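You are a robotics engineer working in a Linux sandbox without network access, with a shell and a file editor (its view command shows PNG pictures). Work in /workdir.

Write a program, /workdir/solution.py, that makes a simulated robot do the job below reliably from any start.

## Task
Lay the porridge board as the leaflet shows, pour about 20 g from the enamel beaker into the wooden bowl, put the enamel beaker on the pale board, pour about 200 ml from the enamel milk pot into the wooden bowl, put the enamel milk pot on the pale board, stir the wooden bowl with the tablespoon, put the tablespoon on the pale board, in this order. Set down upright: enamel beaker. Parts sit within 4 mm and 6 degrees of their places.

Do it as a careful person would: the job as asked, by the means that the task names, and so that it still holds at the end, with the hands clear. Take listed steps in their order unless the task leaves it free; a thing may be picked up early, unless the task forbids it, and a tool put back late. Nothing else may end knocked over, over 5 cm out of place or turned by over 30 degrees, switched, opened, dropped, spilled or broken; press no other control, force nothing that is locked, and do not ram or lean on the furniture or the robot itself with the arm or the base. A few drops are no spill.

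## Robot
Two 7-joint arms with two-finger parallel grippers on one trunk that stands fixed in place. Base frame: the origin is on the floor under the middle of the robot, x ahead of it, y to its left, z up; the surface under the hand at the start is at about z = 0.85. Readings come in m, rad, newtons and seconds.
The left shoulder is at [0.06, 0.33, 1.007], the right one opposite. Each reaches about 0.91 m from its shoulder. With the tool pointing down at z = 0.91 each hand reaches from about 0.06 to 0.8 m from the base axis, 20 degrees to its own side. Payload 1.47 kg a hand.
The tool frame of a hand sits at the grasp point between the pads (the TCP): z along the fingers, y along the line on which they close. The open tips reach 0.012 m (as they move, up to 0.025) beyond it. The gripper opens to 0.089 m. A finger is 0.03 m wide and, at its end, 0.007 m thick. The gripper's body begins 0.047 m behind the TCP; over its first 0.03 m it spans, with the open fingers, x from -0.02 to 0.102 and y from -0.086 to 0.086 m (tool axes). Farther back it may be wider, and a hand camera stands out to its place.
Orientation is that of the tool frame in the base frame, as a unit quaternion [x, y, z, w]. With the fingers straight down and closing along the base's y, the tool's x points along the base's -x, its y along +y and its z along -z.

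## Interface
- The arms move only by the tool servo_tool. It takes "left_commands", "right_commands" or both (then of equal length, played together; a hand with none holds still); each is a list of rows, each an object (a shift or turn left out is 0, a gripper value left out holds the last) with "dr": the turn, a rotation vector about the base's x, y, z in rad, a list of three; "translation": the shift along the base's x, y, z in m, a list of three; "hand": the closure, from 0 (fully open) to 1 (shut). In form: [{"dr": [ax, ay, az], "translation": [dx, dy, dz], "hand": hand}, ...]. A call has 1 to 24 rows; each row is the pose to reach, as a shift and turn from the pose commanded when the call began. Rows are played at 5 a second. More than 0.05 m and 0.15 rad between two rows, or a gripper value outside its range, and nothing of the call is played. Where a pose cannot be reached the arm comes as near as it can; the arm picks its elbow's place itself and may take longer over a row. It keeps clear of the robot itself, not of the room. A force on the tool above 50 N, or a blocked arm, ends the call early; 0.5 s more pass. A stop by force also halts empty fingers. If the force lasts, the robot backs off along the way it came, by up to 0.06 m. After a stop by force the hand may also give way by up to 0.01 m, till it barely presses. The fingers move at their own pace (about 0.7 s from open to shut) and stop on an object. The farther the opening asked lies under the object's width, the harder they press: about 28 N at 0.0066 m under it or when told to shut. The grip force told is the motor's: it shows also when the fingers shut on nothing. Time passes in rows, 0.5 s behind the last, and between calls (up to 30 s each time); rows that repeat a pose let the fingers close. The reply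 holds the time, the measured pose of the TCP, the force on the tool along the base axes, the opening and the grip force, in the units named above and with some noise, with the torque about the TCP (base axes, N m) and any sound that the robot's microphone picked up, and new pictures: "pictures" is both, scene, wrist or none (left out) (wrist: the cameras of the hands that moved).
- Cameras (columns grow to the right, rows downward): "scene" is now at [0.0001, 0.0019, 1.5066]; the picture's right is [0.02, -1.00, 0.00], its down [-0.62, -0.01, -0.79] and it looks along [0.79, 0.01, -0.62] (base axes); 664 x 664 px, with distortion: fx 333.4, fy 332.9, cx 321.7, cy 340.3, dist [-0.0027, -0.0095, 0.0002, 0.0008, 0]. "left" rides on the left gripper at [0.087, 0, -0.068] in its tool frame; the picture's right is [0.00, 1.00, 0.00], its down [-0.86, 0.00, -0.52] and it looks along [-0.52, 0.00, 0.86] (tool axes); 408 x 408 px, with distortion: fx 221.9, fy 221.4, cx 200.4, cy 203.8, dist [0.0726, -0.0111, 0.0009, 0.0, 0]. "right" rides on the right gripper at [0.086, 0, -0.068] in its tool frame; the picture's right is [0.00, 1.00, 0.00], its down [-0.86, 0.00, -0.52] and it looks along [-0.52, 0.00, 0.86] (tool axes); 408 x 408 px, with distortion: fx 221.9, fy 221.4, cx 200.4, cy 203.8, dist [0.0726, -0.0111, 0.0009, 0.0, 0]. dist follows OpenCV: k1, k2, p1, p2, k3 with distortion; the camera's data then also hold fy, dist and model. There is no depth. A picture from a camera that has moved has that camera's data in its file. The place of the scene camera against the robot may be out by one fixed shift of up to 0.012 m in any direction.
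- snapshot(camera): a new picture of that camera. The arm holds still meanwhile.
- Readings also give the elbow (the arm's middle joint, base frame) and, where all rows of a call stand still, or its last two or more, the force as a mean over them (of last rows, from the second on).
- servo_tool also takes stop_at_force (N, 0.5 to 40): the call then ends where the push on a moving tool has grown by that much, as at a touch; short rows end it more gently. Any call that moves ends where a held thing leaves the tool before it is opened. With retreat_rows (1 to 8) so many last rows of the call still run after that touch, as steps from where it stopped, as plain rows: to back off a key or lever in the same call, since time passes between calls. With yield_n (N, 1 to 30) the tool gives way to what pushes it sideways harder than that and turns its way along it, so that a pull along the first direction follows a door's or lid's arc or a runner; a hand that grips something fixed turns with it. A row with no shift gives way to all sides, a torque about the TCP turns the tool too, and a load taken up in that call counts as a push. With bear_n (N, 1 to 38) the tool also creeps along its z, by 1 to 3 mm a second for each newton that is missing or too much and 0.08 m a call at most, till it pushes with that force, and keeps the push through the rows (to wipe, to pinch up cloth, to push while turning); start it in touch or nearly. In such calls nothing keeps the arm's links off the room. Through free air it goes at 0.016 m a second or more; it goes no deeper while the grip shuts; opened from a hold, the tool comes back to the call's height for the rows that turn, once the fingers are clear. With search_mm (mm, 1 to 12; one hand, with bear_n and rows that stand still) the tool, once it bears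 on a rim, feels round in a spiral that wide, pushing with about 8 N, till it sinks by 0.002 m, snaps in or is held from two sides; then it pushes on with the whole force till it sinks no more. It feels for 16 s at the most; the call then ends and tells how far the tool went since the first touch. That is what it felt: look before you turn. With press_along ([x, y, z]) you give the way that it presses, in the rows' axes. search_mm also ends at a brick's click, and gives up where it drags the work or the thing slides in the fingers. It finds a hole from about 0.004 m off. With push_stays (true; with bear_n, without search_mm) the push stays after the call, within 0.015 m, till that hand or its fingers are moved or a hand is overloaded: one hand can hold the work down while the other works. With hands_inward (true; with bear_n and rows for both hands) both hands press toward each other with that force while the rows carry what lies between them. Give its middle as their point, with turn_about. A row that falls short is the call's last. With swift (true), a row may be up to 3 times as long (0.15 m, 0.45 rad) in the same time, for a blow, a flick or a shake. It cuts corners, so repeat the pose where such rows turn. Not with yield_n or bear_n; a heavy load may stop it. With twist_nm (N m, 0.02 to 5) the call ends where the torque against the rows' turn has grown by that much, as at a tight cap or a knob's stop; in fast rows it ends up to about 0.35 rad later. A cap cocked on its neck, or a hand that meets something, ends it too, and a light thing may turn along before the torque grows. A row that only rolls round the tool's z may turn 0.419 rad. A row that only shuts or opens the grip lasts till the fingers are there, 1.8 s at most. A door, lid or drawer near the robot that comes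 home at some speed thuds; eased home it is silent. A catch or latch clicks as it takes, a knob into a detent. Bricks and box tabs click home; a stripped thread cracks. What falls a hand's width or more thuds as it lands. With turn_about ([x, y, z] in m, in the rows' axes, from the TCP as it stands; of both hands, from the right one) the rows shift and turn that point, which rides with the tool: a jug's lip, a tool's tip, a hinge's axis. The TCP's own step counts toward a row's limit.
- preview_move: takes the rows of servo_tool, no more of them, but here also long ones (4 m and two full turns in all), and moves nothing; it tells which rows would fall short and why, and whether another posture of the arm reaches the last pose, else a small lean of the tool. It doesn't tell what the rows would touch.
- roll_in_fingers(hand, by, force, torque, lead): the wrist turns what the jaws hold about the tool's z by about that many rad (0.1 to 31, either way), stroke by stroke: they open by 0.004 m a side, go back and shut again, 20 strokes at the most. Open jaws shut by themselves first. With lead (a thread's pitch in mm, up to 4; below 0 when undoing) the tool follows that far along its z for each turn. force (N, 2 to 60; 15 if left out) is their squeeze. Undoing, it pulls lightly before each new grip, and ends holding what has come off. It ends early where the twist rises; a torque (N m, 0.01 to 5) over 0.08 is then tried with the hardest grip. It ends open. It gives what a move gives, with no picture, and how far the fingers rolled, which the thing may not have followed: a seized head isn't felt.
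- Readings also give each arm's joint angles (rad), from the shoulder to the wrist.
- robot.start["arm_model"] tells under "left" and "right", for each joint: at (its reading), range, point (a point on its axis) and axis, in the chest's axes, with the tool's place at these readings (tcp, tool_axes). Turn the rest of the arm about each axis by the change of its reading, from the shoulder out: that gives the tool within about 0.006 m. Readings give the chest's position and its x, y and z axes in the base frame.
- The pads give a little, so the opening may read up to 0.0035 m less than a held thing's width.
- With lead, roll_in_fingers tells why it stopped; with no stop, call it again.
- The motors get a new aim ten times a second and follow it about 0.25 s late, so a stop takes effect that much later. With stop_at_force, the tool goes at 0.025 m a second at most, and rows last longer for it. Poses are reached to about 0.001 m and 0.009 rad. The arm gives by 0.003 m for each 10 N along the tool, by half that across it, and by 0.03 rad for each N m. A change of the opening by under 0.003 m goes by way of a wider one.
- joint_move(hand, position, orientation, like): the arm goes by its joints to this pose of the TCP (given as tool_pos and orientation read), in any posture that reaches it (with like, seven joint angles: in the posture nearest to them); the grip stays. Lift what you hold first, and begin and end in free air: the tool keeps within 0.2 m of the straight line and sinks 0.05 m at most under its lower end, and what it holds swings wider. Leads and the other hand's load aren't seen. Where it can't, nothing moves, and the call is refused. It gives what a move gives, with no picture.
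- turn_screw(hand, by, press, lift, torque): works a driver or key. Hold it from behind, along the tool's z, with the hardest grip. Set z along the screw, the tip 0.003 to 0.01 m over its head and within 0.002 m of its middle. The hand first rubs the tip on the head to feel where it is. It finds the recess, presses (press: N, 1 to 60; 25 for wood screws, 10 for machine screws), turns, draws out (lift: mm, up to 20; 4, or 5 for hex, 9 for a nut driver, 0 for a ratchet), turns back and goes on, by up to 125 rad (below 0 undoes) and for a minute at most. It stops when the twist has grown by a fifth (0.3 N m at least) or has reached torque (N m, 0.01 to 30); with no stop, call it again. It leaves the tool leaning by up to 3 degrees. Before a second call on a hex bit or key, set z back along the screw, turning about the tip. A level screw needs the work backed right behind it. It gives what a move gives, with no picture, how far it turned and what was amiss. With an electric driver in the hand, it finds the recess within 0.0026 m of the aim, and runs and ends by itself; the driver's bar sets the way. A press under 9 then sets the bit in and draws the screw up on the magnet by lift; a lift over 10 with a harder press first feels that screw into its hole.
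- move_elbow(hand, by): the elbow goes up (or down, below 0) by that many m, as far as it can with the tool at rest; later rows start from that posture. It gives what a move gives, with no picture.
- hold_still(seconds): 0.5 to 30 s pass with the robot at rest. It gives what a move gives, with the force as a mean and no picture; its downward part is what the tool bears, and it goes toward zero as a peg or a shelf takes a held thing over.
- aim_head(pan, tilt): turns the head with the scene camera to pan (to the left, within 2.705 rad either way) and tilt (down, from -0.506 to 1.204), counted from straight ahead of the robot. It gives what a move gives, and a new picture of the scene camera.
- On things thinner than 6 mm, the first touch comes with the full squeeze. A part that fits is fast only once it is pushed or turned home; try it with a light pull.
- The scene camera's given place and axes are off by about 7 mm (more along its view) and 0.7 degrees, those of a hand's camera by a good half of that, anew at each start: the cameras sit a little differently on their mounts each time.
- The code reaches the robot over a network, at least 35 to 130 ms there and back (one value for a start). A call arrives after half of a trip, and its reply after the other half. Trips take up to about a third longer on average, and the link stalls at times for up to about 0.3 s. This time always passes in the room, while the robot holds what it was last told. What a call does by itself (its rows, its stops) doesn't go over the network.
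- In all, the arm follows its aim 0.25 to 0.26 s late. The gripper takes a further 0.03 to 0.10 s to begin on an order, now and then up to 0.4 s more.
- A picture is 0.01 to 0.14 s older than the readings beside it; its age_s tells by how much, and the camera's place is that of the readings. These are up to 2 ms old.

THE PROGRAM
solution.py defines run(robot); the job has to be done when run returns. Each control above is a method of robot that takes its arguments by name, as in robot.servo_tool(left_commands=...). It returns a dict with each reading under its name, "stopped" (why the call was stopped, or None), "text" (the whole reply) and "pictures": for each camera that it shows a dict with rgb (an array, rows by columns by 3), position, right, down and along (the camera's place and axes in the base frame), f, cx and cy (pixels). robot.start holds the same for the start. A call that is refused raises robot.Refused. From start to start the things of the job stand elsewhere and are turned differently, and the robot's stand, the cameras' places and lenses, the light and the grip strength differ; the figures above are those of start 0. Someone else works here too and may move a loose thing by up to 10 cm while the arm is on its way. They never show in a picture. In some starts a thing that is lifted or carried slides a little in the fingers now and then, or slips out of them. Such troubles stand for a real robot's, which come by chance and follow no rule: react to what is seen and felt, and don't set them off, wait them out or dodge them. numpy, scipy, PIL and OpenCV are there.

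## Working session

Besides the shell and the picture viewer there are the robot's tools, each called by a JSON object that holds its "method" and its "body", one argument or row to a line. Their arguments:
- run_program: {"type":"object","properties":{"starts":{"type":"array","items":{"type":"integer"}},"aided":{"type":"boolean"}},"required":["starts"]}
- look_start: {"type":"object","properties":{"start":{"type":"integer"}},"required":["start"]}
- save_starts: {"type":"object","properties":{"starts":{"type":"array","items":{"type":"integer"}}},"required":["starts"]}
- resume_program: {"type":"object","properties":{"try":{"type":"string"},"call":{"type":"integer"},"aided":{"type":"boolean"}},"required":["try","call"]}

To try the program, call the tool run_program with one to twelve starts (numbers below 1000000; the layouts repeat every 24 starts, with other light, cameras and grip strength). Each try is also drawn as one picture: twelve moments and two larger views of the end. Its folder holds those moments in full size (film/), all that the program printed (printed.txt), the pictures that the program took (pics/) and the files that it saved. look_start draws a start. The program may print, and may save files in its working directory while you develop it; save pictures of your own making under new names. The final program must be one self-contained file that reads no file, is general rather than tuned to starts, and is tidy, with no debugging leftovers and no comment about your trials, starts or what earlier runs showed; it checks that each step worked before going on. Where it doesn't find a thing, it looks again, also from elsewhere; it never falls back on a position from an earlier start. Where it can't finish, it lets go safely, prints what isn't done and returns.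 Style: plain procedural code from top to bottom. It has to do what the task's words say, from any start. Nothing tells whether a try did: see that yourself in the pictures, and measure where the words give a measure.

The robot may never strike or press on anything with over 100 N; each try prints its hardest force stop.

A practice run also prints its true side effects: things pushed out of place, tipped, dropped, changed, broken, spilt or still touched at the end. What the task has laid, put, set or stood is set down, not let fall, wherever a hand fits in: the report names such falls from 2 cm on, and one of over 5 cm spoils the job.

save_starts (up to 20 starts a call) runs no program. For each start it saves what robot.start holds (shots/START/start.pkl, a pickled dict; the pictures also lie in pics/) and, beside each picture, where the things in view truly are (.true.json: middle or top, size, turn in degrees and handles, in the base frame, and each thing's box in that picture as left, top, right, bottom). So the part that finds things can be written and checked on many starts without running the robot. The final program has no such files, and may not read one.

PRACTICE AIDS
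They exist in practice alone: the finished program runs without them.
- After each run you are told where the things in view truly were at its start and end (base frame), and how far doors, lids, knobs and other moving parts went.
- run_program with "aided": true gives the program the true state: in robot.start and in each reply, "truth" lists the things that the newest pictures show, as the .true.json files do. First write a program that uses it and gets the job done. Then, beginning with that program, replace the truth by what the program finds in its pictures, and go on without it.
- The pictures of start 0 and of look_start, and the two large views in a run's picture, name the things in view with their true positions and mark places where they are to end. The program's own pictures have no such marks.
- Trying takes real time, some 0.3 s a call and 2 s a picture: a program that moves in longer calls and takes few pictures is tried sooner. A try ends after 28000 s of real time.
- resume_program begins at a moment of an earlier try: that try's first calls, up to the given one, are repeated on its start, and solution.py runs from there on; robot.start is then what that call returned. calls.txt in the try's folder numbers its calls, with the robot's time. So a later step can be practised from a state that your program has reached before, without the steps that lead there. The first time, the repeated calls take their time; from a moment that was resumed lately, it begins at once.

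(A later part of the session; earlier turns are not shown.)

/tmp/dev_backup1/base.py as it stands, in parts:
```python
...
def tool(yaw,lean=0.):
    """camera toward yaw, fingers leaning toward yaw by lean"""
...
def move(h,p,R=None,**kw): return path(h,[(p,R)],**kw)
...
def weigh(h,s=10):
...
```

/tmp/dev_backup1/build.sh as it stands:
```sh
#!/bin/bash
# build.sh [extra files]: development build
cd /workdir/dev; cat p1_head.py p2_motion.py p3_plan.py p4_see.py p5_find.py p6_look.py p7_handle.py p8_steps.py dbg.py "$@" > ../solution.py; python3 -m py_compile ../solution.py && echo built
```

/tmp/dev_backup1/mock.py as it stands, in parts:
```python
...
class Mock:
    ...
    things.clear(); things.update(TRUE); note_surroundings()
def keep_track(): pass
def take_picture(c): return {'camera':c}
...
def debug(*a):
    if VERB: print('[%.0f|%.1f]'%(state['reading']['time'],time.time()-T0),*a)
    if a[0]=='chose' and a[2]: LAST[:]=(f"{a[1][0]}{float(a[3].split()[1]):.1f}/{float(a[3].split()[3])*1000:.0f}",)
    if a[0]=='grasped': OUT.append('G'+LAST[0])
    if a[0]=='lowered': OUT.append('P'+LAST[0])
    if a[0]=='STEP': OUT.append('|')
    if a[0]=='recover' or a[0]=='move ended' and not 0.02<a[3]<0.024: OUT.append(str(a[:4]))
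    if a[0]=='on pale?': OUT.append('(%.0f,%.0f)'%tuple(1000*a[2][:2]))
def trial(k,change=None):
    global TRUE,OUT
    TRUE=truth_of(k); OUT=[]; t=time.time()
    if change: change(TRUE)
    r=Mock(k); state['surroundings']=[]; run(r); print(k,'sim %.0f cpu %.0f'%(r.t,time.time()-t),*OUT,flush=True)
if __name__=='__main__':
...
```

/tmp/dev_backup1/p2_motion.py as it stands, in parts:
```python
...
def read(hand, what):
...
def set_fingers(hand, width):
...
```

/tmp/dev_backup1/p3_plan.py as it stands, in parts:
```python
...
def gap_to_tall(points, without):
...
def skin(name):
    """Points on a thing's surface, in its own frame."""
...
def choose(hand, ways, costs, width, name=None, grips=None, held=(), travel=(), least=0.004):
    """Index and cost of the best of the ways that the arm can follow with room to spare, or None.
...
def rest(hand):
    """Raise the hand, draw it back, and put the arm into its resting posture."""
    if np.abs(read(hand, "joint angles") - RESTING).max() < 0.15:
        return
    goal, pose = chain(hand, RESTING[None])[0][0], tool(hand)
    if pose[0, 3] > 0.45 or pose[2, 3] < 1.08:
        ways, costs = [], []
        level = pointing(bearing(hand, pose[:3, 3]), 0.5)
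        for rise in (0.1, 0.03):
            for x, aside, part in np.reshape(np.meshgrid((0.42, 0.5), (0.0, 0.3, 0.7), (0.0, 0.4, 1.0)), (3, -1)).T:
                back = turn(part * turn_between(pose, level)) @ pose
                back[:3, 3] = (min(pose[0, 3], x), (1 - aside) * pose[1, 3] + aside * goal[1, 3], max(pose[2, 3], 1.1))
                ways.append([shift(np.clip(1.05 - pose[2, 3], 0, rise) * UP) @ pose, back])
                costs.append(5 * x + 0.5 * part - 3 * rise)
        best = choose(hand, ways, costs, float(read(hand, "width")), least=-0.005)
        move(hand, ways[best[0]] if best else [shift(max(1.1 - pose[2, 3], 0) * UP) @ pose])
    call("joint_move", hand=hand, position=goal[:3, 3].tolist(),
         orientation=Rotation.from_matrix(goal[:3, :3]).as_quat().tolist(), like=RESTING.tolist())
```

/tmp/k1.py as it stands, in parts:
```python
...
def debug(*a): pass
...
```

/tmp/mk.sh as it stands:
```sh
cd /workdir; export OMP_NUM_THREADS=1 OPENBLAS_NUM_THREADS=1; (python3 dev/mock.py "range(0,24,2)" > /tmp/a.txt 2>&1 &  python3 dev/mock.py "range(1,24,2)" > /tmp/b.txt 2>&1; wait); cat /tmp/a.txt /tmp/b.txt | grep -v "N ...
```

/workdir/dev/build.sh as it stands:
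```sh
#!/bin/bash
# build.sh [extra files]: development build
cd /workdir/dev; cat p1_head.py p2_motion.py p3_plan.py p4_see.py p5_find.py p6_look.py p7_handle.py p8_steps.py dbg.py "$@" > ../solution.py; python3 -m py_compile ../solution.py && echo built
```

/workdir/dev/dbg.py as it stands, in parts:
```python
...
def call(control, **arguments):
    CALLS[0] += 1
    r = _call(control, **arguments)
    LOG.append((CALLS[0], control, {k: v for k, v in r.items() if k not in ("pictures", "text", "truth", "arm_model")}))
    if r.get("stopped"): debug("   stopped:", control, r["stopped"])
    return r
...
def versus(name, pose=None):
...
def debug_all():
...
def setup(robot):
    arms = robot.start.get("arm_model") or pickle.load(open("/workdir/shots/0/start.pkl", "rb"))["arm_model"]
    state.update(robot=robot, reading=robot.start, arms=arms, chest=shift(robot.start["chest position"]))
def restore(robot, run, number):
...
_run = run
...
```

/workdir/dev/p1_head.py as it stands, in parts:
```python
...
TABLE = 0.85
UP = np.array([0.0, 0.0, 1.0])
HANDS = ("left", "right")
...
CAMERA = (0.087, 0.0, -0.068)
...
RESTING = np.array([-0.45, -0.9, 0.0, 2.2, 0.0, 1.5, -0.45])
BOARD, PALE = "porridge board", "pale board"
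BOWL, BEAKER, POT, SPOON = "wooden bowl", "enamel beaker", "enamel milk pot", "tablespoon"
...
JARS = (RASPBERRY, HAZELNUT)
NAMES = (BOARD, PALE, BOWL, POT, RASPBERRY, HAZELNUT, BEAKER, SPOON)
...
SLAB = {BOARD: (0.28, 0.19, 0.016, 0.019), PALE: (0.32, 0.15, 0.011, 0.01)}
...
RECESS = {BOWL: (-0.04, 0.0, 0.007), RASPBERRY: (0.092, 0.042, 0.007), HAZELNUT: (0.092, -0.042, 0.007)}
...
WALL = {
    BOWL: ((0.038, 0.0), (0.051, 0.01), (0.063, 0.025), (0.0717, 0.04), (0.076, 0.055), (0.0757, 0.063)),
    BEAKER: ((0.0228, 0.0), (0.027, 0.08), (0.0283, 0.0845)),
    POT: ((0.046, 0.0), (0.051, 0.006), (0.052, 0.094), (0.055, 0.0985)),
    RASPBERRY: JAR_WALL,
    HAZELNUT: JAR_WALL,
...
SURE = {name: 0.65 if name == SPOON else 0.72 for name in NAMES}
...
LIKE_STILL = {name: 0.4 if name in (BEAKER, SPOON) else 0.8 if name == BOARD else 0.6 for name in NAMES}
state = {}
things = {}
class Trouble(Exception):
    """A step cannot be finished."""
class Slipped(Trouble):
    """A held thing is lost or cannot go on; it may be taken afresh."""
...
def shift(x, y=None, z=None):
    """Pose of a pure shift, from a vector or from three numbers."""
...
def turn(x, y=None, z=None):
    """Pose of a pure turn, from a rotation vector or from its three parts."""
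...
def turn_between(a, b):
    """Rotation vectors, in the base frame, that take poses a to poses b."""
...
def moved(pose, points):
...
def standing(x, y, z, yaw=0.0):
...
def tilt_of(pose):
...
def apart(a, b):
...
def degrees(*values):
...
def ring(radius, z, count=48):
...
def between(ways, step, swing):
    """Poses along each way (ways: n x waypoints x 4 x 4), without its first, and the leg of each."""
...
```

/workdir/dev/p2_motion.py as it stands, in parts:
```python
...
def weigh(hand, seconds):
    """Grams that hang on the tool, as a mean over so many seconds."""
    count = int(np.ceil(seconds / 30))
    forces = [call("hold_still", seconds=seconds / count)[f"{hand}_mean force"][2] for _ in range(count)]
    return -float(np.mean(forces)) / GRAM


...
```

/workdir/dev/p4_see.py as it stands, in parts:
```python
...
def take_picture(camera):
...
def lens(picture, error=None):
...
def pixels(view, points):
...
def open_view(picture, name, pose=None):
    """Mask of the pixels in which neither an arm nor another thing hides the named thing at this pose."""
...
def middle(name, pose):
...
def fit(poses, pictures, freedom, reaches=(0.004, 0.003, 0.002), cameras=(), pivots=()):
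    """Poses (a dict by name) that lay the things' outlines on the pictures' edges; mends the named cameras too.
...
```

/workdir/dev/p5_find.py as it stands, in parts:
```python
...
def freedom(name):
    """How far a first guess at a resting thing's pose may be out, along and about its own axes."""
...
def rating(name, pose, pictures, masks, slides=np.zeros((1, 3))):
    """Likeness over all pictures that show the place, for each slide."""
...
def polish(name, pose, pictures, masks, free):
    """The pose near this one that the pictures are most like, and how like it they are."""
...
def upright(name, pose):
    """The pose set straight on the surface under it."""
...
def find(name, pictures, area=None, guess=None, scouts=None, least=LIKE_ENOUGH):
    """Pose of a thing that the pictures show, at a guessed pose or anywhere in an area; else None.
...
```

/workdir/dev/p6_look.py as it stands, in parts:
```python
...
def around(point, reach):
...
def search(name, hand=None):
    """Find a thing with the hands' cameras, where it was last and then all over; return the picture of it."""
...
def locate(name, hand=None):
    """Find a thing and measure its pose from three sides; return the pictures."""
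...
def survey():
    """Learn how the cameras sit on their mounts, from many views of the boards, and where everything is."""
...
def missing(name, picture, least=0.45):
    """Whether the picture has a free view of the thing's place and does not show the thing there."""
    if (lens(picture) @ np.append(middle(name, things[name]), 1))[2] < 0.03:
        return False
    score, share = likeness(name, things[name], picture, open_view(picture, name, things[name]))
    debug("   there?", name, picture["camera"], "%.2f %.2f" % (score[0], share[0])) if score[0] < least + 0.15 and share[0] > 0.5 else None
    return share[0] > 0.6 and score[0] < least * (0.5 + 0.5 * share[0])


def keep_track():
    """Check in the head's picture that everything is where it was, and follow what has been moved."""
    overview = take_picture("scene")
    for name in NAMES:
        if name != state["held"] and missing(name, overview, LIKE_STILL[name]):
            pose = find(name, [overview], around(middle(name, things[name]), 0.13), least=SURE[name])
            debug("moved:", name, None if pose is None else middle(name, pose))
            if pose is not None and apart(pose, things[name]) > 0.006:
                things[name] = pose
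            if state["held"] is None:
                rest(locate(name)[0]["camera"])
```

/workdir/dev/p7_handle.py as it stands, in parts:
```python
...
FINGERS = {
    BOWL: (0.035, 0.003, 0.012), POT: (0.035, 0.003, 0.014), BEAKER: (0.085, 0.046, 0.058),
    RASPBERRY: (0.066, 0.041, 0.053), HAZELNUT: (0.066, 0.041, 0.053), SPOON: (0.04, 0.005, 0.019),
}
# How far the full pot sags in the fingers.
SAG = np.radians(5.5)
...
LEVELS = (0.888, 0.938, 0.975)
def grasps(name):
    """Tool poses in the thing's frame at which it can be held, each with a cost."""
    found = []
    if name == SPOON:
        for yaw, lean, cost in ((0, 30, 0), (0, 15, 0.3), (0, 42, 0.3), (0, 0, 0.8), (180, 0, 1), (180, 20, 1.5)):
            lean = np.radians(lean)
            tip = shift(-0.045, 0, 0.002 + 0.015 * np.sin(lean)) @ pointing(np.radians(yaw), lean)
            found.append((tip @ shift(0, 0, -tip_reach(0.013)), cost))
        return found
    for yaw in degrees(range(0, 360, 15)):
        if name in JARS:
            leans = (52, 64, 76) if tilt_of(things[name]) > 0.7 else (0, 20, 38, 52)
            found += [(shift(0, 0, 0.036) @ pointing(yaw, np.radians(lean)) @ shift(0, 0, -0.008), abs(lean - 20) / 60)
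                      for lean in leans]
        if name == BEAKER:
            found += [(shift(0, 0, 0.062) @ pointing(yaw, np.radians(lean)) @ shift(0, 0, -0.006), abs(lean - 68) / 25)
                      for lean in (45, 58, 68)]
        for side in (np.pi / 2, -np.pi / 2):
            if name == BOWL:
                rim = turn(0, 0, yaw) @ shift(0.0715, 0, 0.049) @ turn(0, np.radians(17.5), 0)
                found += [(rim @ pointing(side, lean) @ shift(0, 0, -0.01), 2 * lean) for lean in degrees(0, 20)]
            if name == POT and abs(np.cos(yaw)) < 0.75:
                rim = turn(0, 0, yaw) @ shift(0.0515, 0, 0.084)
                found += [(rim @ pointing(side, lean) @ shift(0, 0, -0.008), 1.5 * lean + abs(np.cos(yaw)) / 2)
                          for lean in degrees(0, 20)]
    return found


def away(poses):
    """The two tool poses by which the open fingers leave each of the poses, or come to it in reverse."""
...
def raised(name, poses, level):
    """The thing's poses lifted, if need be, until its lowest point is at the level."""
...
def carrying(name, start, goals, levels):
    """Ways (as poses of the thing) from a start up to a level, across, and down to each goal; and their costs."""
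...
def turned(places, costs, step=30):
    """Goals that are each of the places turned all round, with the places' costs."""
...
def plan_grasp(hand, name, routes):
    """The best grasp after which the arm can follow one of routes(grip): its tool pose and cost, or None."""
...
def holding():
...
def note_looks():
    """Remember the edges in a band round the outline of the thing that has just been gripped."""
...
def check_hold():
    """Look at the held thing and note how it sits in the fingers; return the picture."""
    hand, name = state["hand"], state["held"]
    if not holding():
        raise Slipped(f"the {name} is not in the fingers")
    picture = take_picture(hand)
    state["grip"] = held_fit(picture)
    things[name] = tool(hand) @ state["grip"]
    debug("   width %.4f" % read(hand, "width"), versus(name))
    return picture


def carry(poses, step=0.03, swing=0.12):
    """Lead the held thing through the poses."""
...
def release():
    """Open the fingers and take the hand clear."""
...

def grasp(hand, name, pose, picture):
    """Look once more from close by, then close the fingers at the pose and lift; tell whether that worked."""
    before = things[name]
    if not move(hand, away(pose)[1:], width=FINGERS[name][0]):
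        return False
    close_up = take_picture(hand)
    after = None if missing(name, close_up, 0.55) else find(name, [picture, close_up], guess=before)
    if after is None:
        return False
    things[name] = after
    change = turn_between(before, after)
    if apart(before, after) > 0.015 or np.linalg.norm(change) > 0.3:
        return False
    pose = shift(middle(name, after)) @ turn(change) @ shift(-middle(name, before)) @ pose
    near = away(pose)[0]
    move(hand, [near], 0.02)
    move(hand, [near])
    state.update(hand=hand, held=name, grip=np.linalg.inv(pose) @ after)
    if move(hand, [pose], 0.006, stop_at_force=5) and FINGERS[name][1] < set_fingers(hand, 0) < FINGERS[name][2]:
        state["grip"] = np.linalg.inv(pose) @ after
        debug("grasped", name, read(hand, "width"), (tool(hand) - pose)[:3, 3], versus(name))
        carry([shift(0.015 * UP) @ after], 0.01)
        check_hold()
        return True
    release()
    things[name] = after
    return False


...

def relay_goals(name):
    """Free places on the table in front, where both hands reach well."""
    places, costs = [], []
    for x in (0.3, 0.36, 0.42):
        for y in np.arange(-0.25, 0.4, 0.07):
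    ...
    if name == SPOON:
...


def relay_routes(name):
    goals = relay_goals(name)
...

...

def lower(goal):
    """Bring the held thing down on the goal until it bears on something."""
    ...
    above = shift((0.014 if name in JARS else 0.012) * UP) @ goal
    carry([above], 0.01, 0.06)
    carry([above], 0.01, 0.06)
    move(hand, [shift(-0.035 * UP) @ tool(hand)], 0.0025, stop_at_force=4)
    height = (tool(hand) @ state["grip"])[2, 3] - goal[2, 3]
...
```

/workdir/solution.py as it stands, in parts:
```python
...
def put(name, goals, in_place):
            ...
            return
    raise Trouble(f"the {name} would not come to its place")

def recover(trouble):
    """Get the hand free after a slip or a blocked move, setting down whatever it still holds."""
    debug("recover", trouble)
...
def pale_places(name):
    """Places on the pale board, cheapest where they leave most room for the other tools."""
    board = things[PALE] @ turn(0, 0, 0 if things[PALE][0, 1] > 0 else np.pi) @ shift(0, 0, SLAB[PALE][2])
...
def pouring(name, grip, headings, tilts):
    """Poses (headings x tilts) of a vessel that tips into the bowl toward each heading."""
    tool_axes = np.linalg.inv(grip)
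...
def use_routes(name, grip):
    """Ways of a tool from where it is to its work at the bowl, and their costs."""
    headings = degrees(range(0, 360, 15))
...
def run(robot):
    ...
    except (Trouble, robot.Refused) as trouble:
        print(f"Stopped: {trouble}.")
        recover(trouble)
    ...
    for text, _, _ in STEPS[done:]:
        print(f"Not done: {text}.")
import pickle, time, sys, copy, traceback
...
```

View /tmp/m0.png

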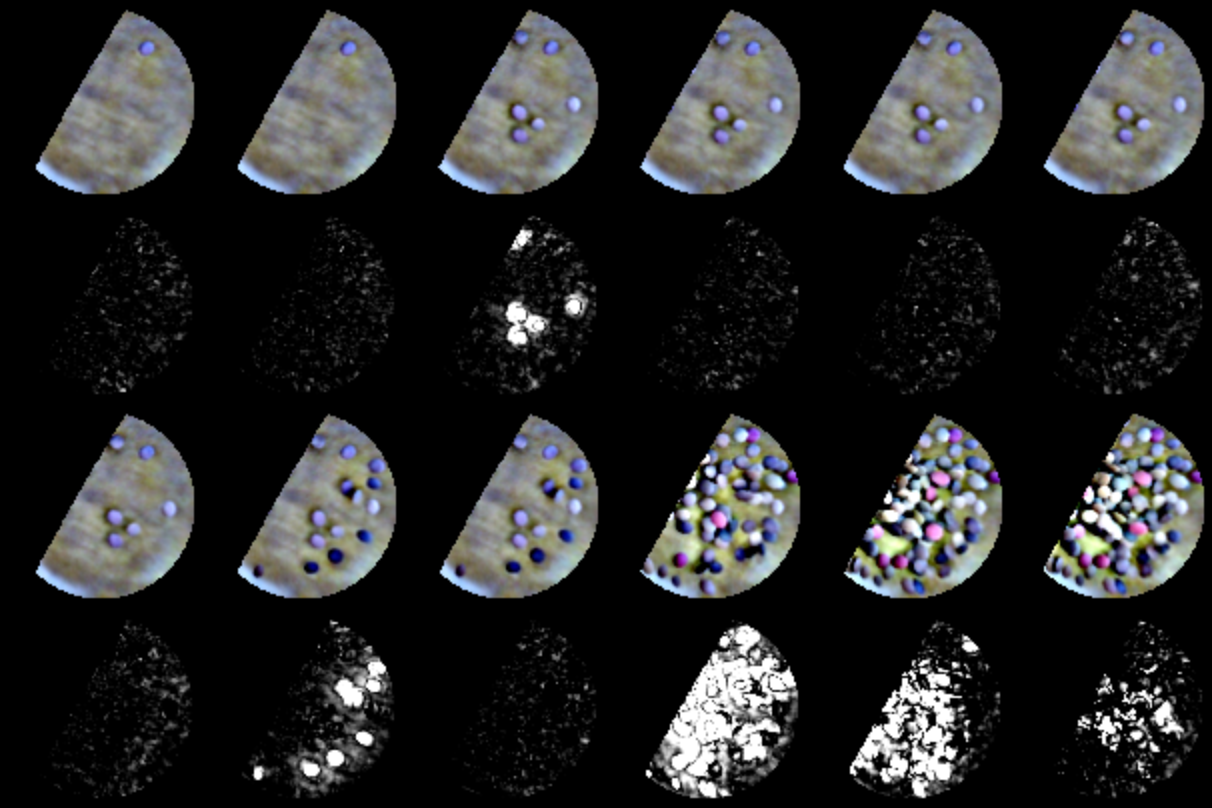

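```bash
cd /workdir/dev; grep -h "moved:" ../runs/014_*/printed.txt | head; python3 - <<'E'
import re
s=open('p7_handle.py').read()
s=s.replace("for lean in (45, 58, 68)]","for lean in (56, 66, 74)]")
a=s.index("def grasp(hand, name, pose, picture):"); b=s.index("def relay_goals(name):")
s=s[:a]+'''def still_there(name, picture):
    """Whether a picture from close by shows the thing just where it is thought to be."""
    masks = [open_view(picture, name)]
    here = rating(name, things[name], [picture], masks)[0]
    best = polish(name, things[name], [picture], masks, freedom(BOWL))[1]
    debug("   still there?", name, "%.2f %.2f" % (here, best), versus(name))
    return here > 0.5 and best < here + 0.08


def grasp(hand, name, pose, certain):
    """Close the fingers at the pose and lift, unless a last look casts doubt on the thing's place.

    Tell whether the thing is now held.
    """
    place = things[name]
    near, far = away(pose)
    if not move(hand, [far], width=FINGERS[name][0]) or not (certain or still_there(name, take_picture(hand))):
        return False
    move(hand, [near], 0.02)
    move(hand, [near])
    state.update(hand=hand, held=name, grip=np.linalg.inv(pose) @ place)
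    if move(hand, [pose], 0.006, stop_at_force=5):
        set_fingers(hand, 0)
    if not holding():
        release()
        things[name] = place
        return False
    debug("grasped", name, read(hand, "width"), (tool(hand) - pose)[:3, 3], versus(name))
    note_looks()
    carry([shift(0.015 * UP) @ place], 0.01)
    if name == POT:
        state["grip"] = turn(np.sign(state["grip"][1, 3]) * SAG, 0, 0) @ state["grip"]
    check_hold()
    return True


def fetch(hand, name, routes):
    """Measure a thing's place and grasp it so that one of routes(grip) can follow; tell whether it is held."""
    doubted = None
    for _ in range(3):
        seen_by = locate(name, hand)[0]["camera"]
        plan = seen_by == hand and plan_grasp(hand, name, routes)
        if not plan:
            rest(seen_by)
            plan = plan_grasp(hand, name, routes)
        if not plan:
            return False
        if grasp(hand, name, plan[0], doubted is not None and apart(doubted, things[name]) < 0.003):
            return True
        doubted = things[name]
    return False


def take(name, routes, hands=HANDS):
    """Take a thing so that one of routes(grip) can follow; if need be, first stand it up or bring it nearer."""
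    for _ in range(8):
        for hand in HANDS:
            rest(hand)
        keep_track()
        ways, goals = routes, None
        plans = {hand: plan_grasp(hand, name, routes) for hand in hands if tilt_of(things[name]) < 0.7}
        if not any(plans.values()):
            goals = handy_goals(name, routes, hands)
            ways = lambda grip: carrying(name, things[name], goals, LEVELS[2:])
            plans = {hand: plan_grasp(hand, name, ways) for hand in HANDS}
        if not any(plans.values()):
            locate(name)
        elif fetch(min(HANDS, key=lambda hand: plans[hand][1] if plans.get(hand) else np.inf), name, ways):
            if goals is None and tilt_of(things[name]) < 0.7:
                return
            if not (goals and set_down(lambda: goals)):
                set_aside()
    raise Trouble(f"the {name} could not be taken")


'''+s[b:]
a=s.index("def relay_routes(name):"); b=s.index("def lower(goal):")
s=s[:a]+'''def handy_goals(name, routes, hands):
    """Free places in front from which, turned as it would be there, one of the hands could use the thing."""
    poses, costs = free_goals(name)
    place, good = things[name], []
    for index in np.argsort(costs)[:30 if name in (POT, SPOON) else 0]:
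        things[name] = poses[index]
        if len(good) < 8 and any(plan_grasp(hand, name, routes) for hand in hands):
            good.append(index)
    things[name] = place
    return (poses[good], costs[good]) if good else (poses, costs)


def set_aside():
    """Set the held thing down on a free place in front."""
    name = state["held"]
    if not set_down(lambda: free_goals(name)):
        raise Trouble(f"there is no room to set the {name} down")


def set_down(goals):
    """Carry the held thing to one of goals(), set it down there and let go; tell whether one was in reach."""
    hand, name = state["hand"], state["held"]
    keep_track()
    for _ in range(4):
        poses, costs = carrying(name, things[name], goals(), LEVELS)
        ways = poses @ np.linalg.inv(state["grip"])
        ways = np.concatenate([ways, away(ways[:, -1])], 1)
        best = choose(hand, ways, costs, FINGERS[name][0], name, state["grip"], range(3), travel=[1], least=0.002)
        if not best:
            return False
        *way, goal = poses[best[0]]
        grip = state["grip"]
        carry(way)
        picture = check_hold()
        if keep_track() or state["grip"] is not grip:
            continue
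        if goal[2, 3] > TABLE and name in RECESS:
            carry([shift(0.02 * UP) @ goal])
            board = things[BOARD]
            things[BOARD] = fit({BOARD: board}, [picture, check_hold()], {BOARD: (0.001, 0.001, 1e-6, 1e-6, 1e-6, 0.005)})[0][BOARD]
            goal = things[BOARD] @ np.linalg.inv(board) @ goal
        lower(goal)
        release()
        return True
    return False


'''+s[b:]
s=s.replace("def relay_goals(name):","def free_goals(name):")
s=s.replace('''    carry([above], 0.01, 0.06)
    carry([above], 0.01, 0.06)
''','''    carry([above], 0.012, 0.06)
    carry([above], 0.012, 0.06)
''')
open('p7_handle.py','w').write(s.rstrip()+"\n\n\n")

s=open('p6_look.py').read()
s=s.replace("return share[0] > 0.6 and score[0]","return share[0] > (0.4 if name in SLAB else 0.6) and score[0]")
a=s.index("def keep_track():")
s=s[:a]+'''def keep_track():
    """Check in the head's picture that everything is where it was; follow what has been moved, and name it."""
    overview, before = take_picture("scene"), dict(things)
    for name in NAMES:
        if name != state["held"] and missing(name, overview, LIKE_STILL[name]):
            pose = find(name, [overview], around(middle(name, things[name]), 0.13), least=SURE[name])
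            debug("moved:", name, None if pose is None else middle(name, pose), versus(name))
            if pose is not None and apart(pose, things[name]) > 0.006:
                things[name] = pose
            if state["held"] is None:
                rest(locate(name)[0]["camera"])
    return [name for name in NAMES if apart(before[name], things[name]) > 0.006]


'''
open('p6_look.py','w').write(s)
s=open('p5_find.py').read(); open('p5_find.py','w').write(s.rstrip()+"\n\n\n")
s=open('p3_plan.py').read()
s=s.replace('''    call("joint_move", hand=hand, position=goal[:3, 3].tolist(),
         orientation=Rotation.from_matrix(goal[:3, :3]).as_quat().tolist(), like=RESTING.tolist())
''','''    try:
        call("joint_move", hand=hand, position=goal[:3, 3].tolist(),
             orientation=Rotation.from_matrix(goal[:3, :3]).as_quat().tolist(), like=RESTING.tolist())
    except state["robot"].Refused as refusal:
        debug("refused", refusal)
        move(hand, [goal])
''')
open('p3_plan.py','w').write(s)
E
cat > p8_steps.py <<'E'
# ---------------------------------------------------------------- putting things in their places


def pale_goals(name):
    """Places on the pale board, cheapest where they leave most room for the other tools."""
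    board = things[PALE] @ turn(0, 0, 0 if things[PALE][0, 1] > 0 else np.pi) @ shift(0, 0, SLAB[PALE][2])
    best = {BEAKER: (0.0, 0.04), POT: (0.1, 0.005), SPOON: (0.05, -0.04)}[name]
    spots = np.array([(x, y) for x in np.arange(-0.13, 0.135, 0.01) for y in np.arange(-0.055, 0.06, 0.01)])
    costs = (10 if name == SPOON else 60) * np.linalg.norm(np.c_[np.abs(spots[:, 0]), spots[:, 1]] - best, axis=1)
    costs += 2.0 * (spots[:, 0] < 0) * (name == POT)
    poses, costs = turned([board @ shift(*spot, 0) for spot in spots], costs, 15 if name == SPOON else 30)
    points = moved(poses, skin(name))
    foot = points[:, skin(name)[:, 2] < 0.01]
    edge = (np.array(SLAB[PALE][:2]) / 2 - np.abs(moved(np.linalg.inv(board), foot)[..., :2])).min((1, 2))
    room = gap_to_tall(points, name).min(1)
    costs = costs + 60 * np.maximum(0.014 - edge, 0) + 60 * np.maximum(0.025 - room, 0)
    order = np.flatnonzero((edge > 0.002) & (room > 0.006))
    order = order[np.argsort(costs[order])]
    order = np.r_[order[:60], order[60:600:7], order[600::37]]
    return poses[order], costs[order]


def goals_of(name):
    """The poses in which a thing may end, and their costs."""
    if name in RECESS:
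        return turned([things[BOARD] @ shift(RECESS[name])], [0.0], 15 if name in JARS else 30)
    return pale_goals(name)


def in_place(name):
    """Whether a thing, as last seen, stands level in its recess or on the pale board."""
    local = np.linalg.inv(things[BOARD if name in RECESS else PALE]) @ things[name]
    if name in RECESS:
        top = moved(local, [WALL[name][-1][1] * UP])[0]
        return np.linalg.norm(top[:2] - RECESS[name][:2]) < 0.003 and tilt_of(local) < 0.1
    return (np.abs(local[:2, 3]) < np.array(SLAB[PALE][:2]) / 2 - 0.015).all() and tilt_of(local) < 0.1


def inspect(name, hand=None):
    """Look whether a thing is in its place."""
    if name in RECESS:
        things.update(fit({BOARD: things[BOARD]}, locate(name, hand), {BOARD: freedom(BOARD)})[0])
    else:
        search(name, hand)
    debug("in place?", name, in_place(name), (np.linalg.inv(things[BOARD if name in RECESS else PALE]) @ things[name])[:3, 3], versus(name), versus(BOARD))
    return in_place(name)


def put(name):
    """Set a thing, held or not, in its place, until a look shows that it is there."""
    for _ in range(6):
        try:
            if state["held"] is None:
                take(name, lambda grip: carrying(name, things[name], goals_of(name), LEVELS[2:]))
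            if not set_down(lambda: goals_of(name)):
                set_aside()
            elif inspect(name, state["hand"]):
                state["placed"][name] = True
                return
        except Slipped as trouble:
            recover(trouble)
    raise Trouble(f"the {name} would not come to its place")


def tidy():
    """Put back whatever has left the place where it was put."""
    for hand in HANDS:
        rest(hand)
    keep_track()
    for name in list(state["placed"]):
        if not in_place(name) and not inspect(name):
            put(name)


def recover(trouble):
    """Get the hand free after a slip or a blocked move, setting down whatever it still holds."""
    debug("recover", trouble)
    hand, name = state["hand"], state["held"]
    if name is None:
        return
    try:
        if holding() and name in LIP_PATH and tilt_of(things[name]) > 0.6:
            tip(0)
        if holding() and name == SPOON and tilt_of(things[name]) > 0.6:
            carry([raised(name, things[name], LEVELS[1])])
        check_hold()
        set_aside()
    except Trouble:
        if holding():
            move(hand, [shift(-0.25 * UP) @ tool(hand)], 0.004, stop_at_force=4)
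        release()
        things[name] = upright(name, things[name])
        rest(locate(name, hand)[0]["camera"])


# ---------------------------------------------------------------- work at the bowl

FLAKE_GRAMS = 20.0
MILK_GRAMS = 203.0
# For each tilt of a vessel (degrees), how far its lip is beyond the bowl's middle and above the bowl's foot.
LIP_PATH = {
    BEAKER: ((0, -0.01, 0.17), (60, -0.005, 0.122), (90, 0.004, 0.086), (114, 0.006, 0.086)),
    POT: ((0, -0.03, 0.175), (45, 0.015, 0.145), (70, 0.025, 0.11), (88, 0.025, 0.085)),
}
# Variance (square grams) of a weighing that lasts one second.
WEIGHING_NOISE = 200.0
# Area of the bowl's floor (square millimetres) whose looks change when a gram of flakes lands.
FLAKE_AREA = 500.0


def pouring(name, grip, headings, tilts):
    """Poses (headings x tilts) of a vessel that tips into the bowl toward each heading."""
    tool_axes = np.linalg.inv(grip)
    toward = -tool_axes[:2, 3] if name == POT else tool_axes[:2, 2]
    lip = turn(0, 0, np.arctan2(toward[1], toward[0])) @ shift(WALL[name][-1][0], 0, WALL[name][-1][1])
    angles, aheads, heights = np.transpose(LIP_PATH[name])
    tipped = [shift(np.interp(tilt, angles, aheads), 0, np.interp(tilt, angles, heights)) @ turn(0, np.radians(tilt), 0)
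              for tilt in tilts]
    poses = tipped @ np.linalg.inv(lip)
    poses[:, 2, 3] += np.maximum(0.107 - moved(poses @ tool_axes, [CAMERA])[:, 0, 2], 0)
    return np.array([standing(*things[BOWL][:3, 3], heading) for heading in headings])[:, None] @ poses


def stirring(headings, slopes):
    """Poses of the spoon above the bowl and with its tip near the bowl's floor, for each slope and heading."""
    poses = np.array([standing(*things[BOWL][:3, 3], heading) @ shift(0.004, 0, 0.0135) @ turn(0, slope, 0) @ shift(-0.099, 0, -0.014)
                      for slope in slopes for heading in headings])
    return np.stack([shift(0.075 * UP) @ poses, poses, *(shift(step) @ poses for step in ring(0.024, 0, 4))], 1)


def use_routes(name, grip):
    """Ways of a tool from where it is to its work at the bowl, and their costs."""
    headings = degrees(range(0, 360, 15))
    if name == SPOON:
        work, costs = stirring(headings, degrees(70, 62, 52)), np.repeat((0, 0.2, 0.6), len(headings))
    else:
        work, costs = pouring(name, grip, headings, [point[0] for point in LIP_PATH[name]]), 0
    start = raised(name, things[name], LEVELS[2])
    over = raised(name, work[:, 0], LEVELS[2])
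    costs = costs + 0.25 * np.linalg.norm(turn_between(start, over), axis=1)
    return np.concatenate([np.broadcast_to(start, (len(work), 1, 4, 4)), over[:, None], work], 1), costs


def bring_to_bowl(name):
    """Take a tool and hold it over the bowl; return the poses that are planned for its work."""
    take(name, lambda grip: use_routes(name, grip), ["left"])
    keep_track()
    for _ in range(4):
        hand, grip = state["hand"], state["grip"]
        poses, costs = use_routes(name, grip)
        best = choose(hand, poses @ np.linalg.inv(grip), costs, float(read(hand, "width")), name, grip,
                      range(poses.shape[1]), least=0.002)
        if not best or not in_place(BOWL):
            break
        carry(poses[best[0], :3], 0.025, 0.1)
        check_hold()
        if not keep_track() and state["grip"] is grip:
            state["heading"] = np.arctan2(*poses[best[0], -1, 1::-1, 2])
            return poses[best[0], 2:]
    raise Slipped(f"the {name} cannot be used as it is held")


def use(name):
    """Do a tool's work at the bowl, taking the tool afresh if it slips."""
    for _ in range(4):
        tidy()
        try:
            poses = bring_to_bowl(name)
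            if name == SPOON:
                stir(*poses[:2])
            else:
                pour_flakes() if name == BEAKER else pour_milk()
            return
        except Slipped as trouble:
            recover(trouble)
    raise Trouble(f"the {name} could not be used")


def tip(tilt, shakes=0):
    """Tip the held vessel over the bowl from its present tilt to this one (degrees), then shake it lengthwise."""
    name = state["held"]
    now = np.degrees(tilt_of(things[name]))
    poses = pouring(name, state["grip"], [state["heading"]], np.linspace(now, tilt, 2 + int(abs(tilt - now) / 6.5))[1:])[0]
    strokes = [poses[-1] @ shift(0, 0, stroke) for stroke in [-0.016, 0.016] * shakes + [0, 0] * bool(shakes)]
    carry([*poses, *strokes], 0.04)
    if not holding():
        raise Slipped(f"the {name} is not in the fingers")


def floor_pattern():
    """The fine pattern of the bowl's floor from above, a pixel to the millimetre, and where it is in view."""
    picture = take_picture(state["hand"])
    grid = np.dstack([*np.mgrid[-50:51, -50:51] / 1000, np.full((101, 101), 0.012)])
    spots = np.float32(pixels(lens(picture) @ things[BOWL], grid))
    shown = np.float32(cv2.remap(picture["inside"], spots, None, cv2.INTER_NEAREST))
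    logs = np.log(np.maximum(cv2.remap(picture["rgb"], spots, None, cv2.INTER_LINEAR), 0) + 8) * shown[..., None]
    level = cv2.GaussianBlur(logs, (0, 0), 6) / (cv2.GaussianBlur(shown, (0, 0), 6)[..., None] + 1e-6)
    return logs - level, (cv2.erode(shown, np.ones((3, 3))) > 0) & (np.linalg.norm(grid[..., :2], axis=2) < 0.047)


def landed(before, after):
    """Roughly how many grams of flakes have landed between two patterns of the bowl's floor."""
    near, shown = np.ones((3, 3)), before[1] & after[1]
    change = np.maximum(after[0] - cv2.dilate(before[0], near), cv2.erode(before[0], near) - after[0]).max(2)
    share = cv2.morphologyEx(np.uint8((change > 0.08) & shown), cv2.MORPH_OPEN, np.ones((2, 2))).sum() / (shown.sum() + 100)
    return -np.log(1 - share) * np.pi * 47 ** 2 / FLAKE_AREA


def pour_flakes():
    """Shake the flakes out in small lots.

    The camera tells roughly how much each lot was, and long weighings at the wrist correct the sum: a Kalman filter
    keeps the beaker's first weight, the grams poured and the true grams for each gram seen.
    """
    hand, tilt = state["hand"], 100.0
    tip(90)
    if "flakes" not in state:
        state["flakes"] = np.array([weigh(hand, 420), 0.0, 1.0]), np.diag([WEIGHING_NOISE / 420, 0.0, 0.12])
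        debug("beaker weighs", state["flakes"][0][0])
    values, spread = state["flakes"]
    tip(tilt - 3)
    pattern = floor_pattern()
    for _ in range(200):
        lack = FLAKE_GRAMS - values[1]
        if np.sqrt(spread[1, 1]) > max(1.05, lack / 2.5):
            scale = np.array([1.0, -1.0, 0.0])
            gain = spread @ scale / (scale @ spread @ scale + WEIGHING_NOISE / 30)
            grams = weigh(hand, 30)
            values += gain * (grams - scale @ values)
            spread -= np.outer(gain, scale @ spread)
            debug("   weighed %.1f" % grams, values, np.sqrt(np.diag(spread)))
        elif lack < 0.3 or tilt > 126:
            break
        else:
            tip(tilt, 2 if lack > 4 else 1)
            before, pattern = pattern, floor_pattern()
            seen = landed(before, pattern)
            step = np.array([[1, 0, 0], [0, 1, seen], [0, 0, 1]])
            values[:] = step @ values
            spread[:] = step @ spread @ step.T + np.diag([0, 0.003 + 0.1 * seen + 0.06 * seen ** 2, 0.003 * seen])
            wanted = np.clip(lack / 4, 0.4, 1.5)
            debug("   lot at %.1f seen %.2f" % (tilt, seen), values, np.sqrt(np.diag(spread)))
            tilt += 0.5 * (seen < 0.4 * wanted) - 0.7 * (seen > 1.3 * wanted)
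    debug("flakes poured", values, np.sqrt(np.diag(spread)))
    tip(0)
    if abs(values[1] - FLAKE_GRAMS) > 4:
        raise Trouble(f"{values[1]:.0f} g came out of the {BEAKER}")
    check_hold()


def pour_milk():
    """Pour most of the milk in one go, then top up, weighing the pot in between."""
    hand, tilt = state["hand"], 77.0
    tip(45)
    full = state.setdefault("full pot", weigh(hand, 60))
    for _ in range(12):
        tip(tilt)
        call("hold_still", seconds=1.0)
        debug("   tipped", tilt, versus(POT) if take_picture(hand) else "")
        tip(52)
        lack = MILK_GRAMS - (full - weigh(hand, 20))
        debug("milk at %.1f full %.1f lack %.1f" % (tilt, full, lack))
        if lack < 6:
            break
        tilt += min(lack / 8, 6)
    tip(0)
    if abs(lack) > 25:
        raise Trouble(f"{MILK_GRAMS - lack:.0f} g came out of the {POT}")
    check_hold()


def stir(above, low):
    """Dip the spoon to just over the bowl's floor, lead it round and round, and let it drip off."""
    hand, height = state["hand"], 0.0
    carry([shift(0.025 * UP) @ low], 0.015)
    if not move(hand, [low @ np.linalg.inv(state["grip"])], 0.004, stop_at_force=2.5):
        height = (tool(hand) @ state["grip"])[2, 3] - low[2, 3] + 0.005
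    debug("dipped", height, versus(SPOON))
    circle = [shift(step) @ low for step in ring(0.024, height, 12)]
    for _ in range(4):
        carry(circle * 2)
        check_hold()
    carry([shift(height * UP) @ low, above], 0.012)
    call("hold_still", seconds=4)
    check_hold()


# ---------------------------------------------------------------- the job

STEPS = [(f"lay the {name} on the {BOARD}", put, name) for name in RECESS] + [
    (f"pour 20 g from the {BEAKER}", use, BEAKER), (f"put the {BEAKER} on the {PALE}", put, BEAKER),
    (f"pour 200 ml from the {POT}", use, POT), (f"put the {POT} on the {PALE}", put, POT),
    (f"stir the {BOWL}", use, SPOON), (f"put the {SPOON} on the {PALE}", put, SPOON)]


def run(robot):
    state.update(robot=robot, reading=robot.start, arms=robot.start["arm_model"], chest=shift(robot.start["chest position"]),
                 errors={camera: np.zeros(6) for camera in (*HANDS, "scene")}, hand="left", held=None, placed={},
                 surroundings=[])
    open_steps = [text for text, _, _ in STEPS] + ["check that everything is still in its place"]
    try:
        survey()
        debug_all()
        for _, step, name in STEPS:
            debug("STEP", open_steps[0])
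            step(name)
            open_steps.pop(0)
        inspect(BOWL)
        tidy()
        open_steps.pop(0)
    except (Trouble, robot.Refused) as trouble:
        print(f"Stopped: {trouble}.")
        try:
            recover(trouble)
        except (Trouble, robot.Refused) as further:
            print(f"While letting go: {further}.")
    for hand in HANDS:
        if state["held"] is None or hand != state["hand"]:
            rest(hand)
    for text in open_steps:
        print(f"Not done: {text}.")
E
cat x_nopour.py
```

```text
[235 377|829] moved: enamel milk pot [0.3236 0.0928 0.899 ]
[297 475|1144] moved: enamel beaker None
[316 506|1208] moved: enamel beaker None
[215 374|1004] moved: wooden bowl [0.4764 0.0072 0.8975]
[227 394|1054] moved: wooden bowl [0.5181 0.0031 0.8975]
[148 260|607] moved: raspberry jar [ 0.695  -0.0191  0.8704]
LIP_PATH = {BEAKER: ((0, -0.01, 0.17), (60, -0.01, 0.122), (90, -0.012, 0.086), (112, -0.005, 0.086)),
    POT: ((0, -0.03, 0.175), (45, 0.015, 0.145), (70, 0.025, 0.11), (88, 0.025, 0.085))}
def use(name):
    work = bring_to_bowl(name)
    check_hold()
    if name == SPOON:
        carry([shift(0.01 * UP) @ work[1]]); check_hold(); carry([work[0]])
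```

```bash
cd /workdir/dev; sed -i 's/hand="left", held=None, placed={},/hand="left", held=None, placed={}, heading=0.0,/' p8_steps.py; python3 - <<'E'
s=open('mock.py').read()
s=s.replace("def keep_track(): pass","def keep_track(): return []\ndef note_looks(): pass\ndef still_there(*a): return True\ndef floor_pattern(): return 0\ndef landed(a,b): return 1.0\ndef weigh(h,t):\n    return 100-state['flakes'][0][1] if state['held']==BEAKER and 'flakes' in state else 100 if state['held']==BEAKER else 500-203*(t<50)")
s=s.replace("if a[0]=='on pale?': OUT.append('(%.0f,%.0f)'%tuple(1000*a[2][:2]))","if a[0]=='in place?' and a[1] not in RECESS: OUT.append('(%.0f,%.0f)'%tuple(1000*a[3][:2]))")
s=s.replace("r=Mock(k); state['surroundings']=[]; run(r)","r=Mock(k); state.pop('flakes',0); state.pop('full pot',0); state['surroundings']=[]; _run(r)")
open('mock.py','w').write(s)
E
cd ..; time bash /tmp/mk.sh
```

```text
0 sim 358 cpu 46 | Gl0.4/31 Pl0.1/46 | Gl1.1/34 Pl0.6/34 | Gl2.5/14 Pl1.7/21 | Gl2.0/20 | Pl1.2/43 (0,35) | Gl2.9/15 | Pl0.8/29 (100,5) | Gr3.5/18 Pr1.9/25 Gl3.1/13 | Pl2.4/31 Gl2.7/16 Pl3.1/11 (-50,-45)
2 sim 329 cpu 37 | Gl0.4/53 Pl0.1/53 | Gl0.7/25 Pl0.3/23 | Gl2.6/14 Pl1.7/14 | Gl4.0/20 | Pl1.4/43 (0,35) | Gl2.5/15 | Pl1.2/30 (100,5) | Gr2.2/31 Pr1.6/47 Gl3.6/12 | Pl3.6/3 (-40,-45)
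4 sim 357 cpu 53 | Gl0.5/36 Pl0.2/36 | Gl2.9/19 Pl1.8/13 | Gl1.9/20 Pl1.8/20 | Gl2.5/19 | Pl1.0/43 (0,35) | Gr1.6/47 Pr1.6/45 Gl1.8/15 | Pl1.8/29 (100,5) | Gl3.6/13 | Pl3.1/29 Gl2.9/16 Pl3.0/11 (-50,-45)
6 sim 306 cpu 27 | Gl0.5/46 Pl0.2/46 | Gl0.8/26 Pl0.6/26 | Gl3.5/21 Pl2.2/21 | Gl2.4/19 | Pl1.9/43 (-0,35) | Gl2.5/15 | Pl0.7/29 (100,5) | Gl2.4/13 | Pl5.1/4 (-50,-45)
8 sim 399 cpu 50 | Gl0.6/27 Pl0.2/25 | Gl1.4/27 Pl1.7/21 | Gl3.5/28 Pl1.9/25 Gr1.5/17 Pr1.6/15 | Gl2.3/19 | Pl1.3/43 (0,35) | Gl2.7/15 | Pl0.6/29 (100,5) | Gr2.1/36 Pr1.6/49 Gl3.6/12 | Pl1.9/39 Gl3.3/16 Pl3.5/11 (-50,-45)
10 sim 328 cpu 37 | Gl0.4/31 Pl0.2/40 | Gl1.5/28 Pl0.6/28 | Gl2.7/14 Pl1.9/14 | Gl2.8/19 | Pl1.5/43 (0,35) | Gl2.3/15 | Pl1.3/28 (100,5) | Gr2.7/58 Pr1.6/26 Gl3.1/13 | Pl3.8/5 (-60,-45)
12 sim 331 cpu 32 | Gl0.4/27 Pl0.1/30 | Gl1.2/28 Pl0.6/28 | Gl3.1/12 Pl2.0/14 | Gl2.3/20 | Pl1.4/43 (-0,35) | Gl2.1/15 | Pl1.9/31 (100,5) | Gl2.4/13 | Pl2.8/31 Gl2.4/20 Pl3.1/13 (-50,-45)
14 sim 356 cpu 42 | Gl0.6/39 Pl0.2/39 | Gl0.6/25 Pl0.6/28 | Gl2.6/14 Pl1.8/14 | Gl5.0/9 | Pl1.5/43 (0,35) | Gl2.6/15 | Pl1.4/22 (100,5) | Gr2.5/14 Pr1.6/32 Gl3.6/12 | Pl1.9/38 Gl3.3/16 Pl3.5/11 (-50,-45)
16 sim 336 cpu 42 | Gl0.5/42 Pl0.2/43 ('move ended', 'left', None, np.float64(0.43538902558691794)) | Gl4.4/7 Pl4.3/7 | Gl1.5/24 Pl1.1/24 | Gl2.4/19 | Pl2.8/43 (0,35) | Gl2.4/15 | Pl1.3/30 (100,5) | Gr2.1/29 Pr2.1/39 Gl3.5/12 | Pl3.7/3 (-40,-45)
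18 sim 328 cpu 47 | Gl0.5/33 Pl0.1/33 | Gl1.6/28 Pl0.8/28 | Gl1.1/24 Pl1.1/24 | Gl2.3/19 | Pl1.2/43 (0,35) | Gl2.2/15 | Pl2.2/19 (100,-5) | Gr2.9/31 Pr2.0/41 Gl3.5/13 | Pl2.8/25 (-60,-35)
20 sim 330 cpu 32 | Gl0.5/44 Pl0.2/44 | Gl1.8/27 Pl1.0/29 | Gl1.7/20 Pl1.4/20 | Gl4.3/9 | Pl1.4/43 (0,35) | Gl2.4/15 | Pl0.8/29 (100,5) | Gl3.1/13 | Pl3.0/30 Gl2.8/16 Pl3.5/11 (-50,-45)
22 sim 334 cpu 36 | Gl0.7/33 Pl0.2/32 | Gl1.0/29 Pl0.7/29 | Gl2.2/21 Pl1.3/21 | Gl4.8/13 | Pl1.8/43 (0,35) | Gl2.2/15 | Pl1.2/28 (100,5) | Gr1.0/57 Pr1.1/45 Gl3.2/13 | Pl3.6/5 (-60,-45)
1 sim 329 cpu 43 | Gl0.5/32 Pl0.2/42 | Gl1.2/28 Pl0.6/28 | Gl1.0/24 Pl1.1/24 | Gl1.9/20 | Pl1.2/44 (-0,35) | Gl3.3/15 | Pl1.3/28 (100,5) | Gr2.2/27 Pr2.1/40 Gl4.2/12 | Pl3.6/3 (-40,-45)
3 sim 336 cpu 38 | Gl0.5/25 Pl0.2/37 | Gl0.9/40 Pl0.2/27 | Gl2.0/24 Pl0.9/24 | Gl2.8/20 | Pl1.5/43 (0,35) | Gl2.6/15 | Pl1.7/19 (100,-5) | Gr2.3/19 Pr1.9/37 Gl3.3/13 | Pl3.7/3 (-60,-45)
5 sim 395 cpu 54 | Gl0.5/31 Pl0.1/45 | Gr3.8/16 Pr2.0/29 Gr4.3/6 Pr3.3/6 | Gl2.7/14 Pl2.1/14 | Gl2.7/18 | Pl1.1/43 (0,35) | Gl2.7/15 | Pl0.7/29 (100,5) | Gr3.4/30 Pr2.7/36 Gl4.1/12 | Pl2.8/33 Gl3.7/16 Pl3.7/12 (-50,-45)
7 sim 326 cpu 36 | Gl0.5/34 Pl0.2/43 | Gl0.8/29 Pl0.8/29 | Gl1.7/21 Pl0.9/24 | Gl2.8/19 | Pl1.6/43 (0,35) | Gl2.2/15 | Pl1.3/31 (100,5) | Gr2.6/57 Pr2.1/45 Gl3.2/13 | Pl3.5/5 (-60,-45)
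9 sim 386 cpu 64 | Gl0.6/56 Pl0.2/56 | Gl4.5/7 Pl3.5/7 | Gl1.4/20 Pl1.3/20 | Gl2.5/19 | Pl1.9/43 (0,35) | Gr1.9/47 Pr1.7/45 Gl2.0/15 | Pl2.8/26 (100,-15) | Gr2.7/20 Pr2.1/35 Gl4.2/12 | Pl2.5/33 Gl4.0/11 Pl3.5/11 (-60,-35)
11 sim 339 cpu 39 | Gl0.5/31 Pl0.2/52 | Gl0.6/28 Pl0.7/28 | Gl1.4/24 Pl1.2/24 | Gl3.0/20 | Pl1.6/43 (0,35) | Gl2.4/15 | Pl1.4/31 (100,5) | Gr2.6/38 Pr1.8/27 Gl3.1/13 | Pl3.5/5 (-60,-45)
13 sim 331 cpu 38 | Gl0.6/43 Pl0.2/43 | Gl2.0/25 Pl0.9/32 | Gl2.5/8 Pl2.2/8 | Gl3.1/20 | Pl1.6/43 (0,35) | Gl2.3/15 | Pl1.9/32 (100,-5) | Gr5.1/49 Pr4.3/37 Gl3.4/12 | Pl5.5/4 (-60,-45)
15 sim 301 cpu 28 | Gl0.5/59 Pl0.2/59 | Gl4.1/7 Pl3.8/7 | Gl1.7/24 Pl1.3/24 | Gl3.0/19 | Pl1.6/43 (0,35) | Gl2.0/15 | Pl1.3/28 (100,5) | Gl3.7/13 | Pl5.1/5 (-50,-45)
17 sim 335 cpu 43 | Gl0.6/27 Pl0.4/27 | Gl1.1/28 Pl0.6/28 | Gl1.7/20 Pl1.5/20 | Gl2.2/20 | Pl1.1/43 (0,35) | Gl3.0/15 | Pl1.3/31 (100,5) | Gr1.8/21 Pr1.6/40 Gl3.6/12 | Pl3.6/3 (-40,-45)
19 sim 328 cpu 48 | Gl0.5/48 Pl0.2/48 | Gl0.8/34 Pl0.5/34 | Gl2.3/14 Pl1.8/14 | Gl2.8/19 | Pl1.6/43 (0,35) | Gl2.1/15 | Pl0.9/30 (100,5) | Gr1.7/30 Pr1.5/46 Gl3.6/12 | Pl3.6/3 (-40,-45)
21 sim 354 cpu 40 | Gl0.4/31 Pl0.1/46 | Gl1.3/24 Pl1.0/26 | Gl1.7/10 Pl1.9/10 | Gl5.0/7 ('recover', Slipped('the enamel beaker cannot be used as it is held')) Pl4.0/4 Gl2.9/20 | Pl2.7/44 (0,35) | Gl2.0/15 | Pl1.4/29 (100,5) | Gl2.1/13 | Pl2.6/27 Gl3.3/16 Pl3.7/11 (-50,-45)
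23 sim 395 cpu 53 | Gl0.6/37 Pl0.2/37 | Gl0.9/26 Pl0.6/26 | Gl3.1/14 Pl2.2/14 | Gr5.1/17 Pr1.1/30 Gl2.6/20 | Pl1.4/41 (0,35) | Gr0.9/47 Pr0.9/45 Gl2.0/15 | Pl3.5/36 (100,-15) | Gr2.6/48 Pr1.7/36 Gl3.1/13 | Pl3.7/17 (-60,-35)
real	8m45.632s
user	16m4.767s
sys	0m19.344s
```

```bash
cd /workdir/dev; cat > x_dump.py <<'E'
def main(robot):
    _run(robot)
    debug("STEP", "dump")
    if state["held"] or "flakes" not in state: return
    take_picture("scene")
    state["placed"] = {}
    take(BEAKER, lambda grip: use_routes(BEAKER, grip), ["left"])
    hand, grip = state["hand"], state["grip"]
    for x, y in ((0.42, 0.33), (0.4, -0.12), (0.33, 0.2)):
        things[BOWL] = standing(x, y, 0.9)
        poses, costs = use_routes(BEAKER, grip)
        best = choose(hand, poses @ np.linalg.inv(grip), costs, 0.054, BEAKER, grip, range(poses.shape[1]), least=0.002)
        if best: break
    carry(poses[best[0], :3], 0.025, 0.1)
    state["heading"] = np.arctan2(*poses[best[0], -1, 1::-1, 2])
    try: tip(128, 4)
    except Slipped: debug("could not tip fully", np.degrees(tilt_of(things[BEAKER])))
    call("hold_still", seconds=2); take_picture(hand)
E
./build.sh x_dump.py; free -m
```

```text
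built
               total        used        free      shared  buff/cache   available
Mem:            3984         270        3815          13          46        3714
Swap:              0           0           0
```

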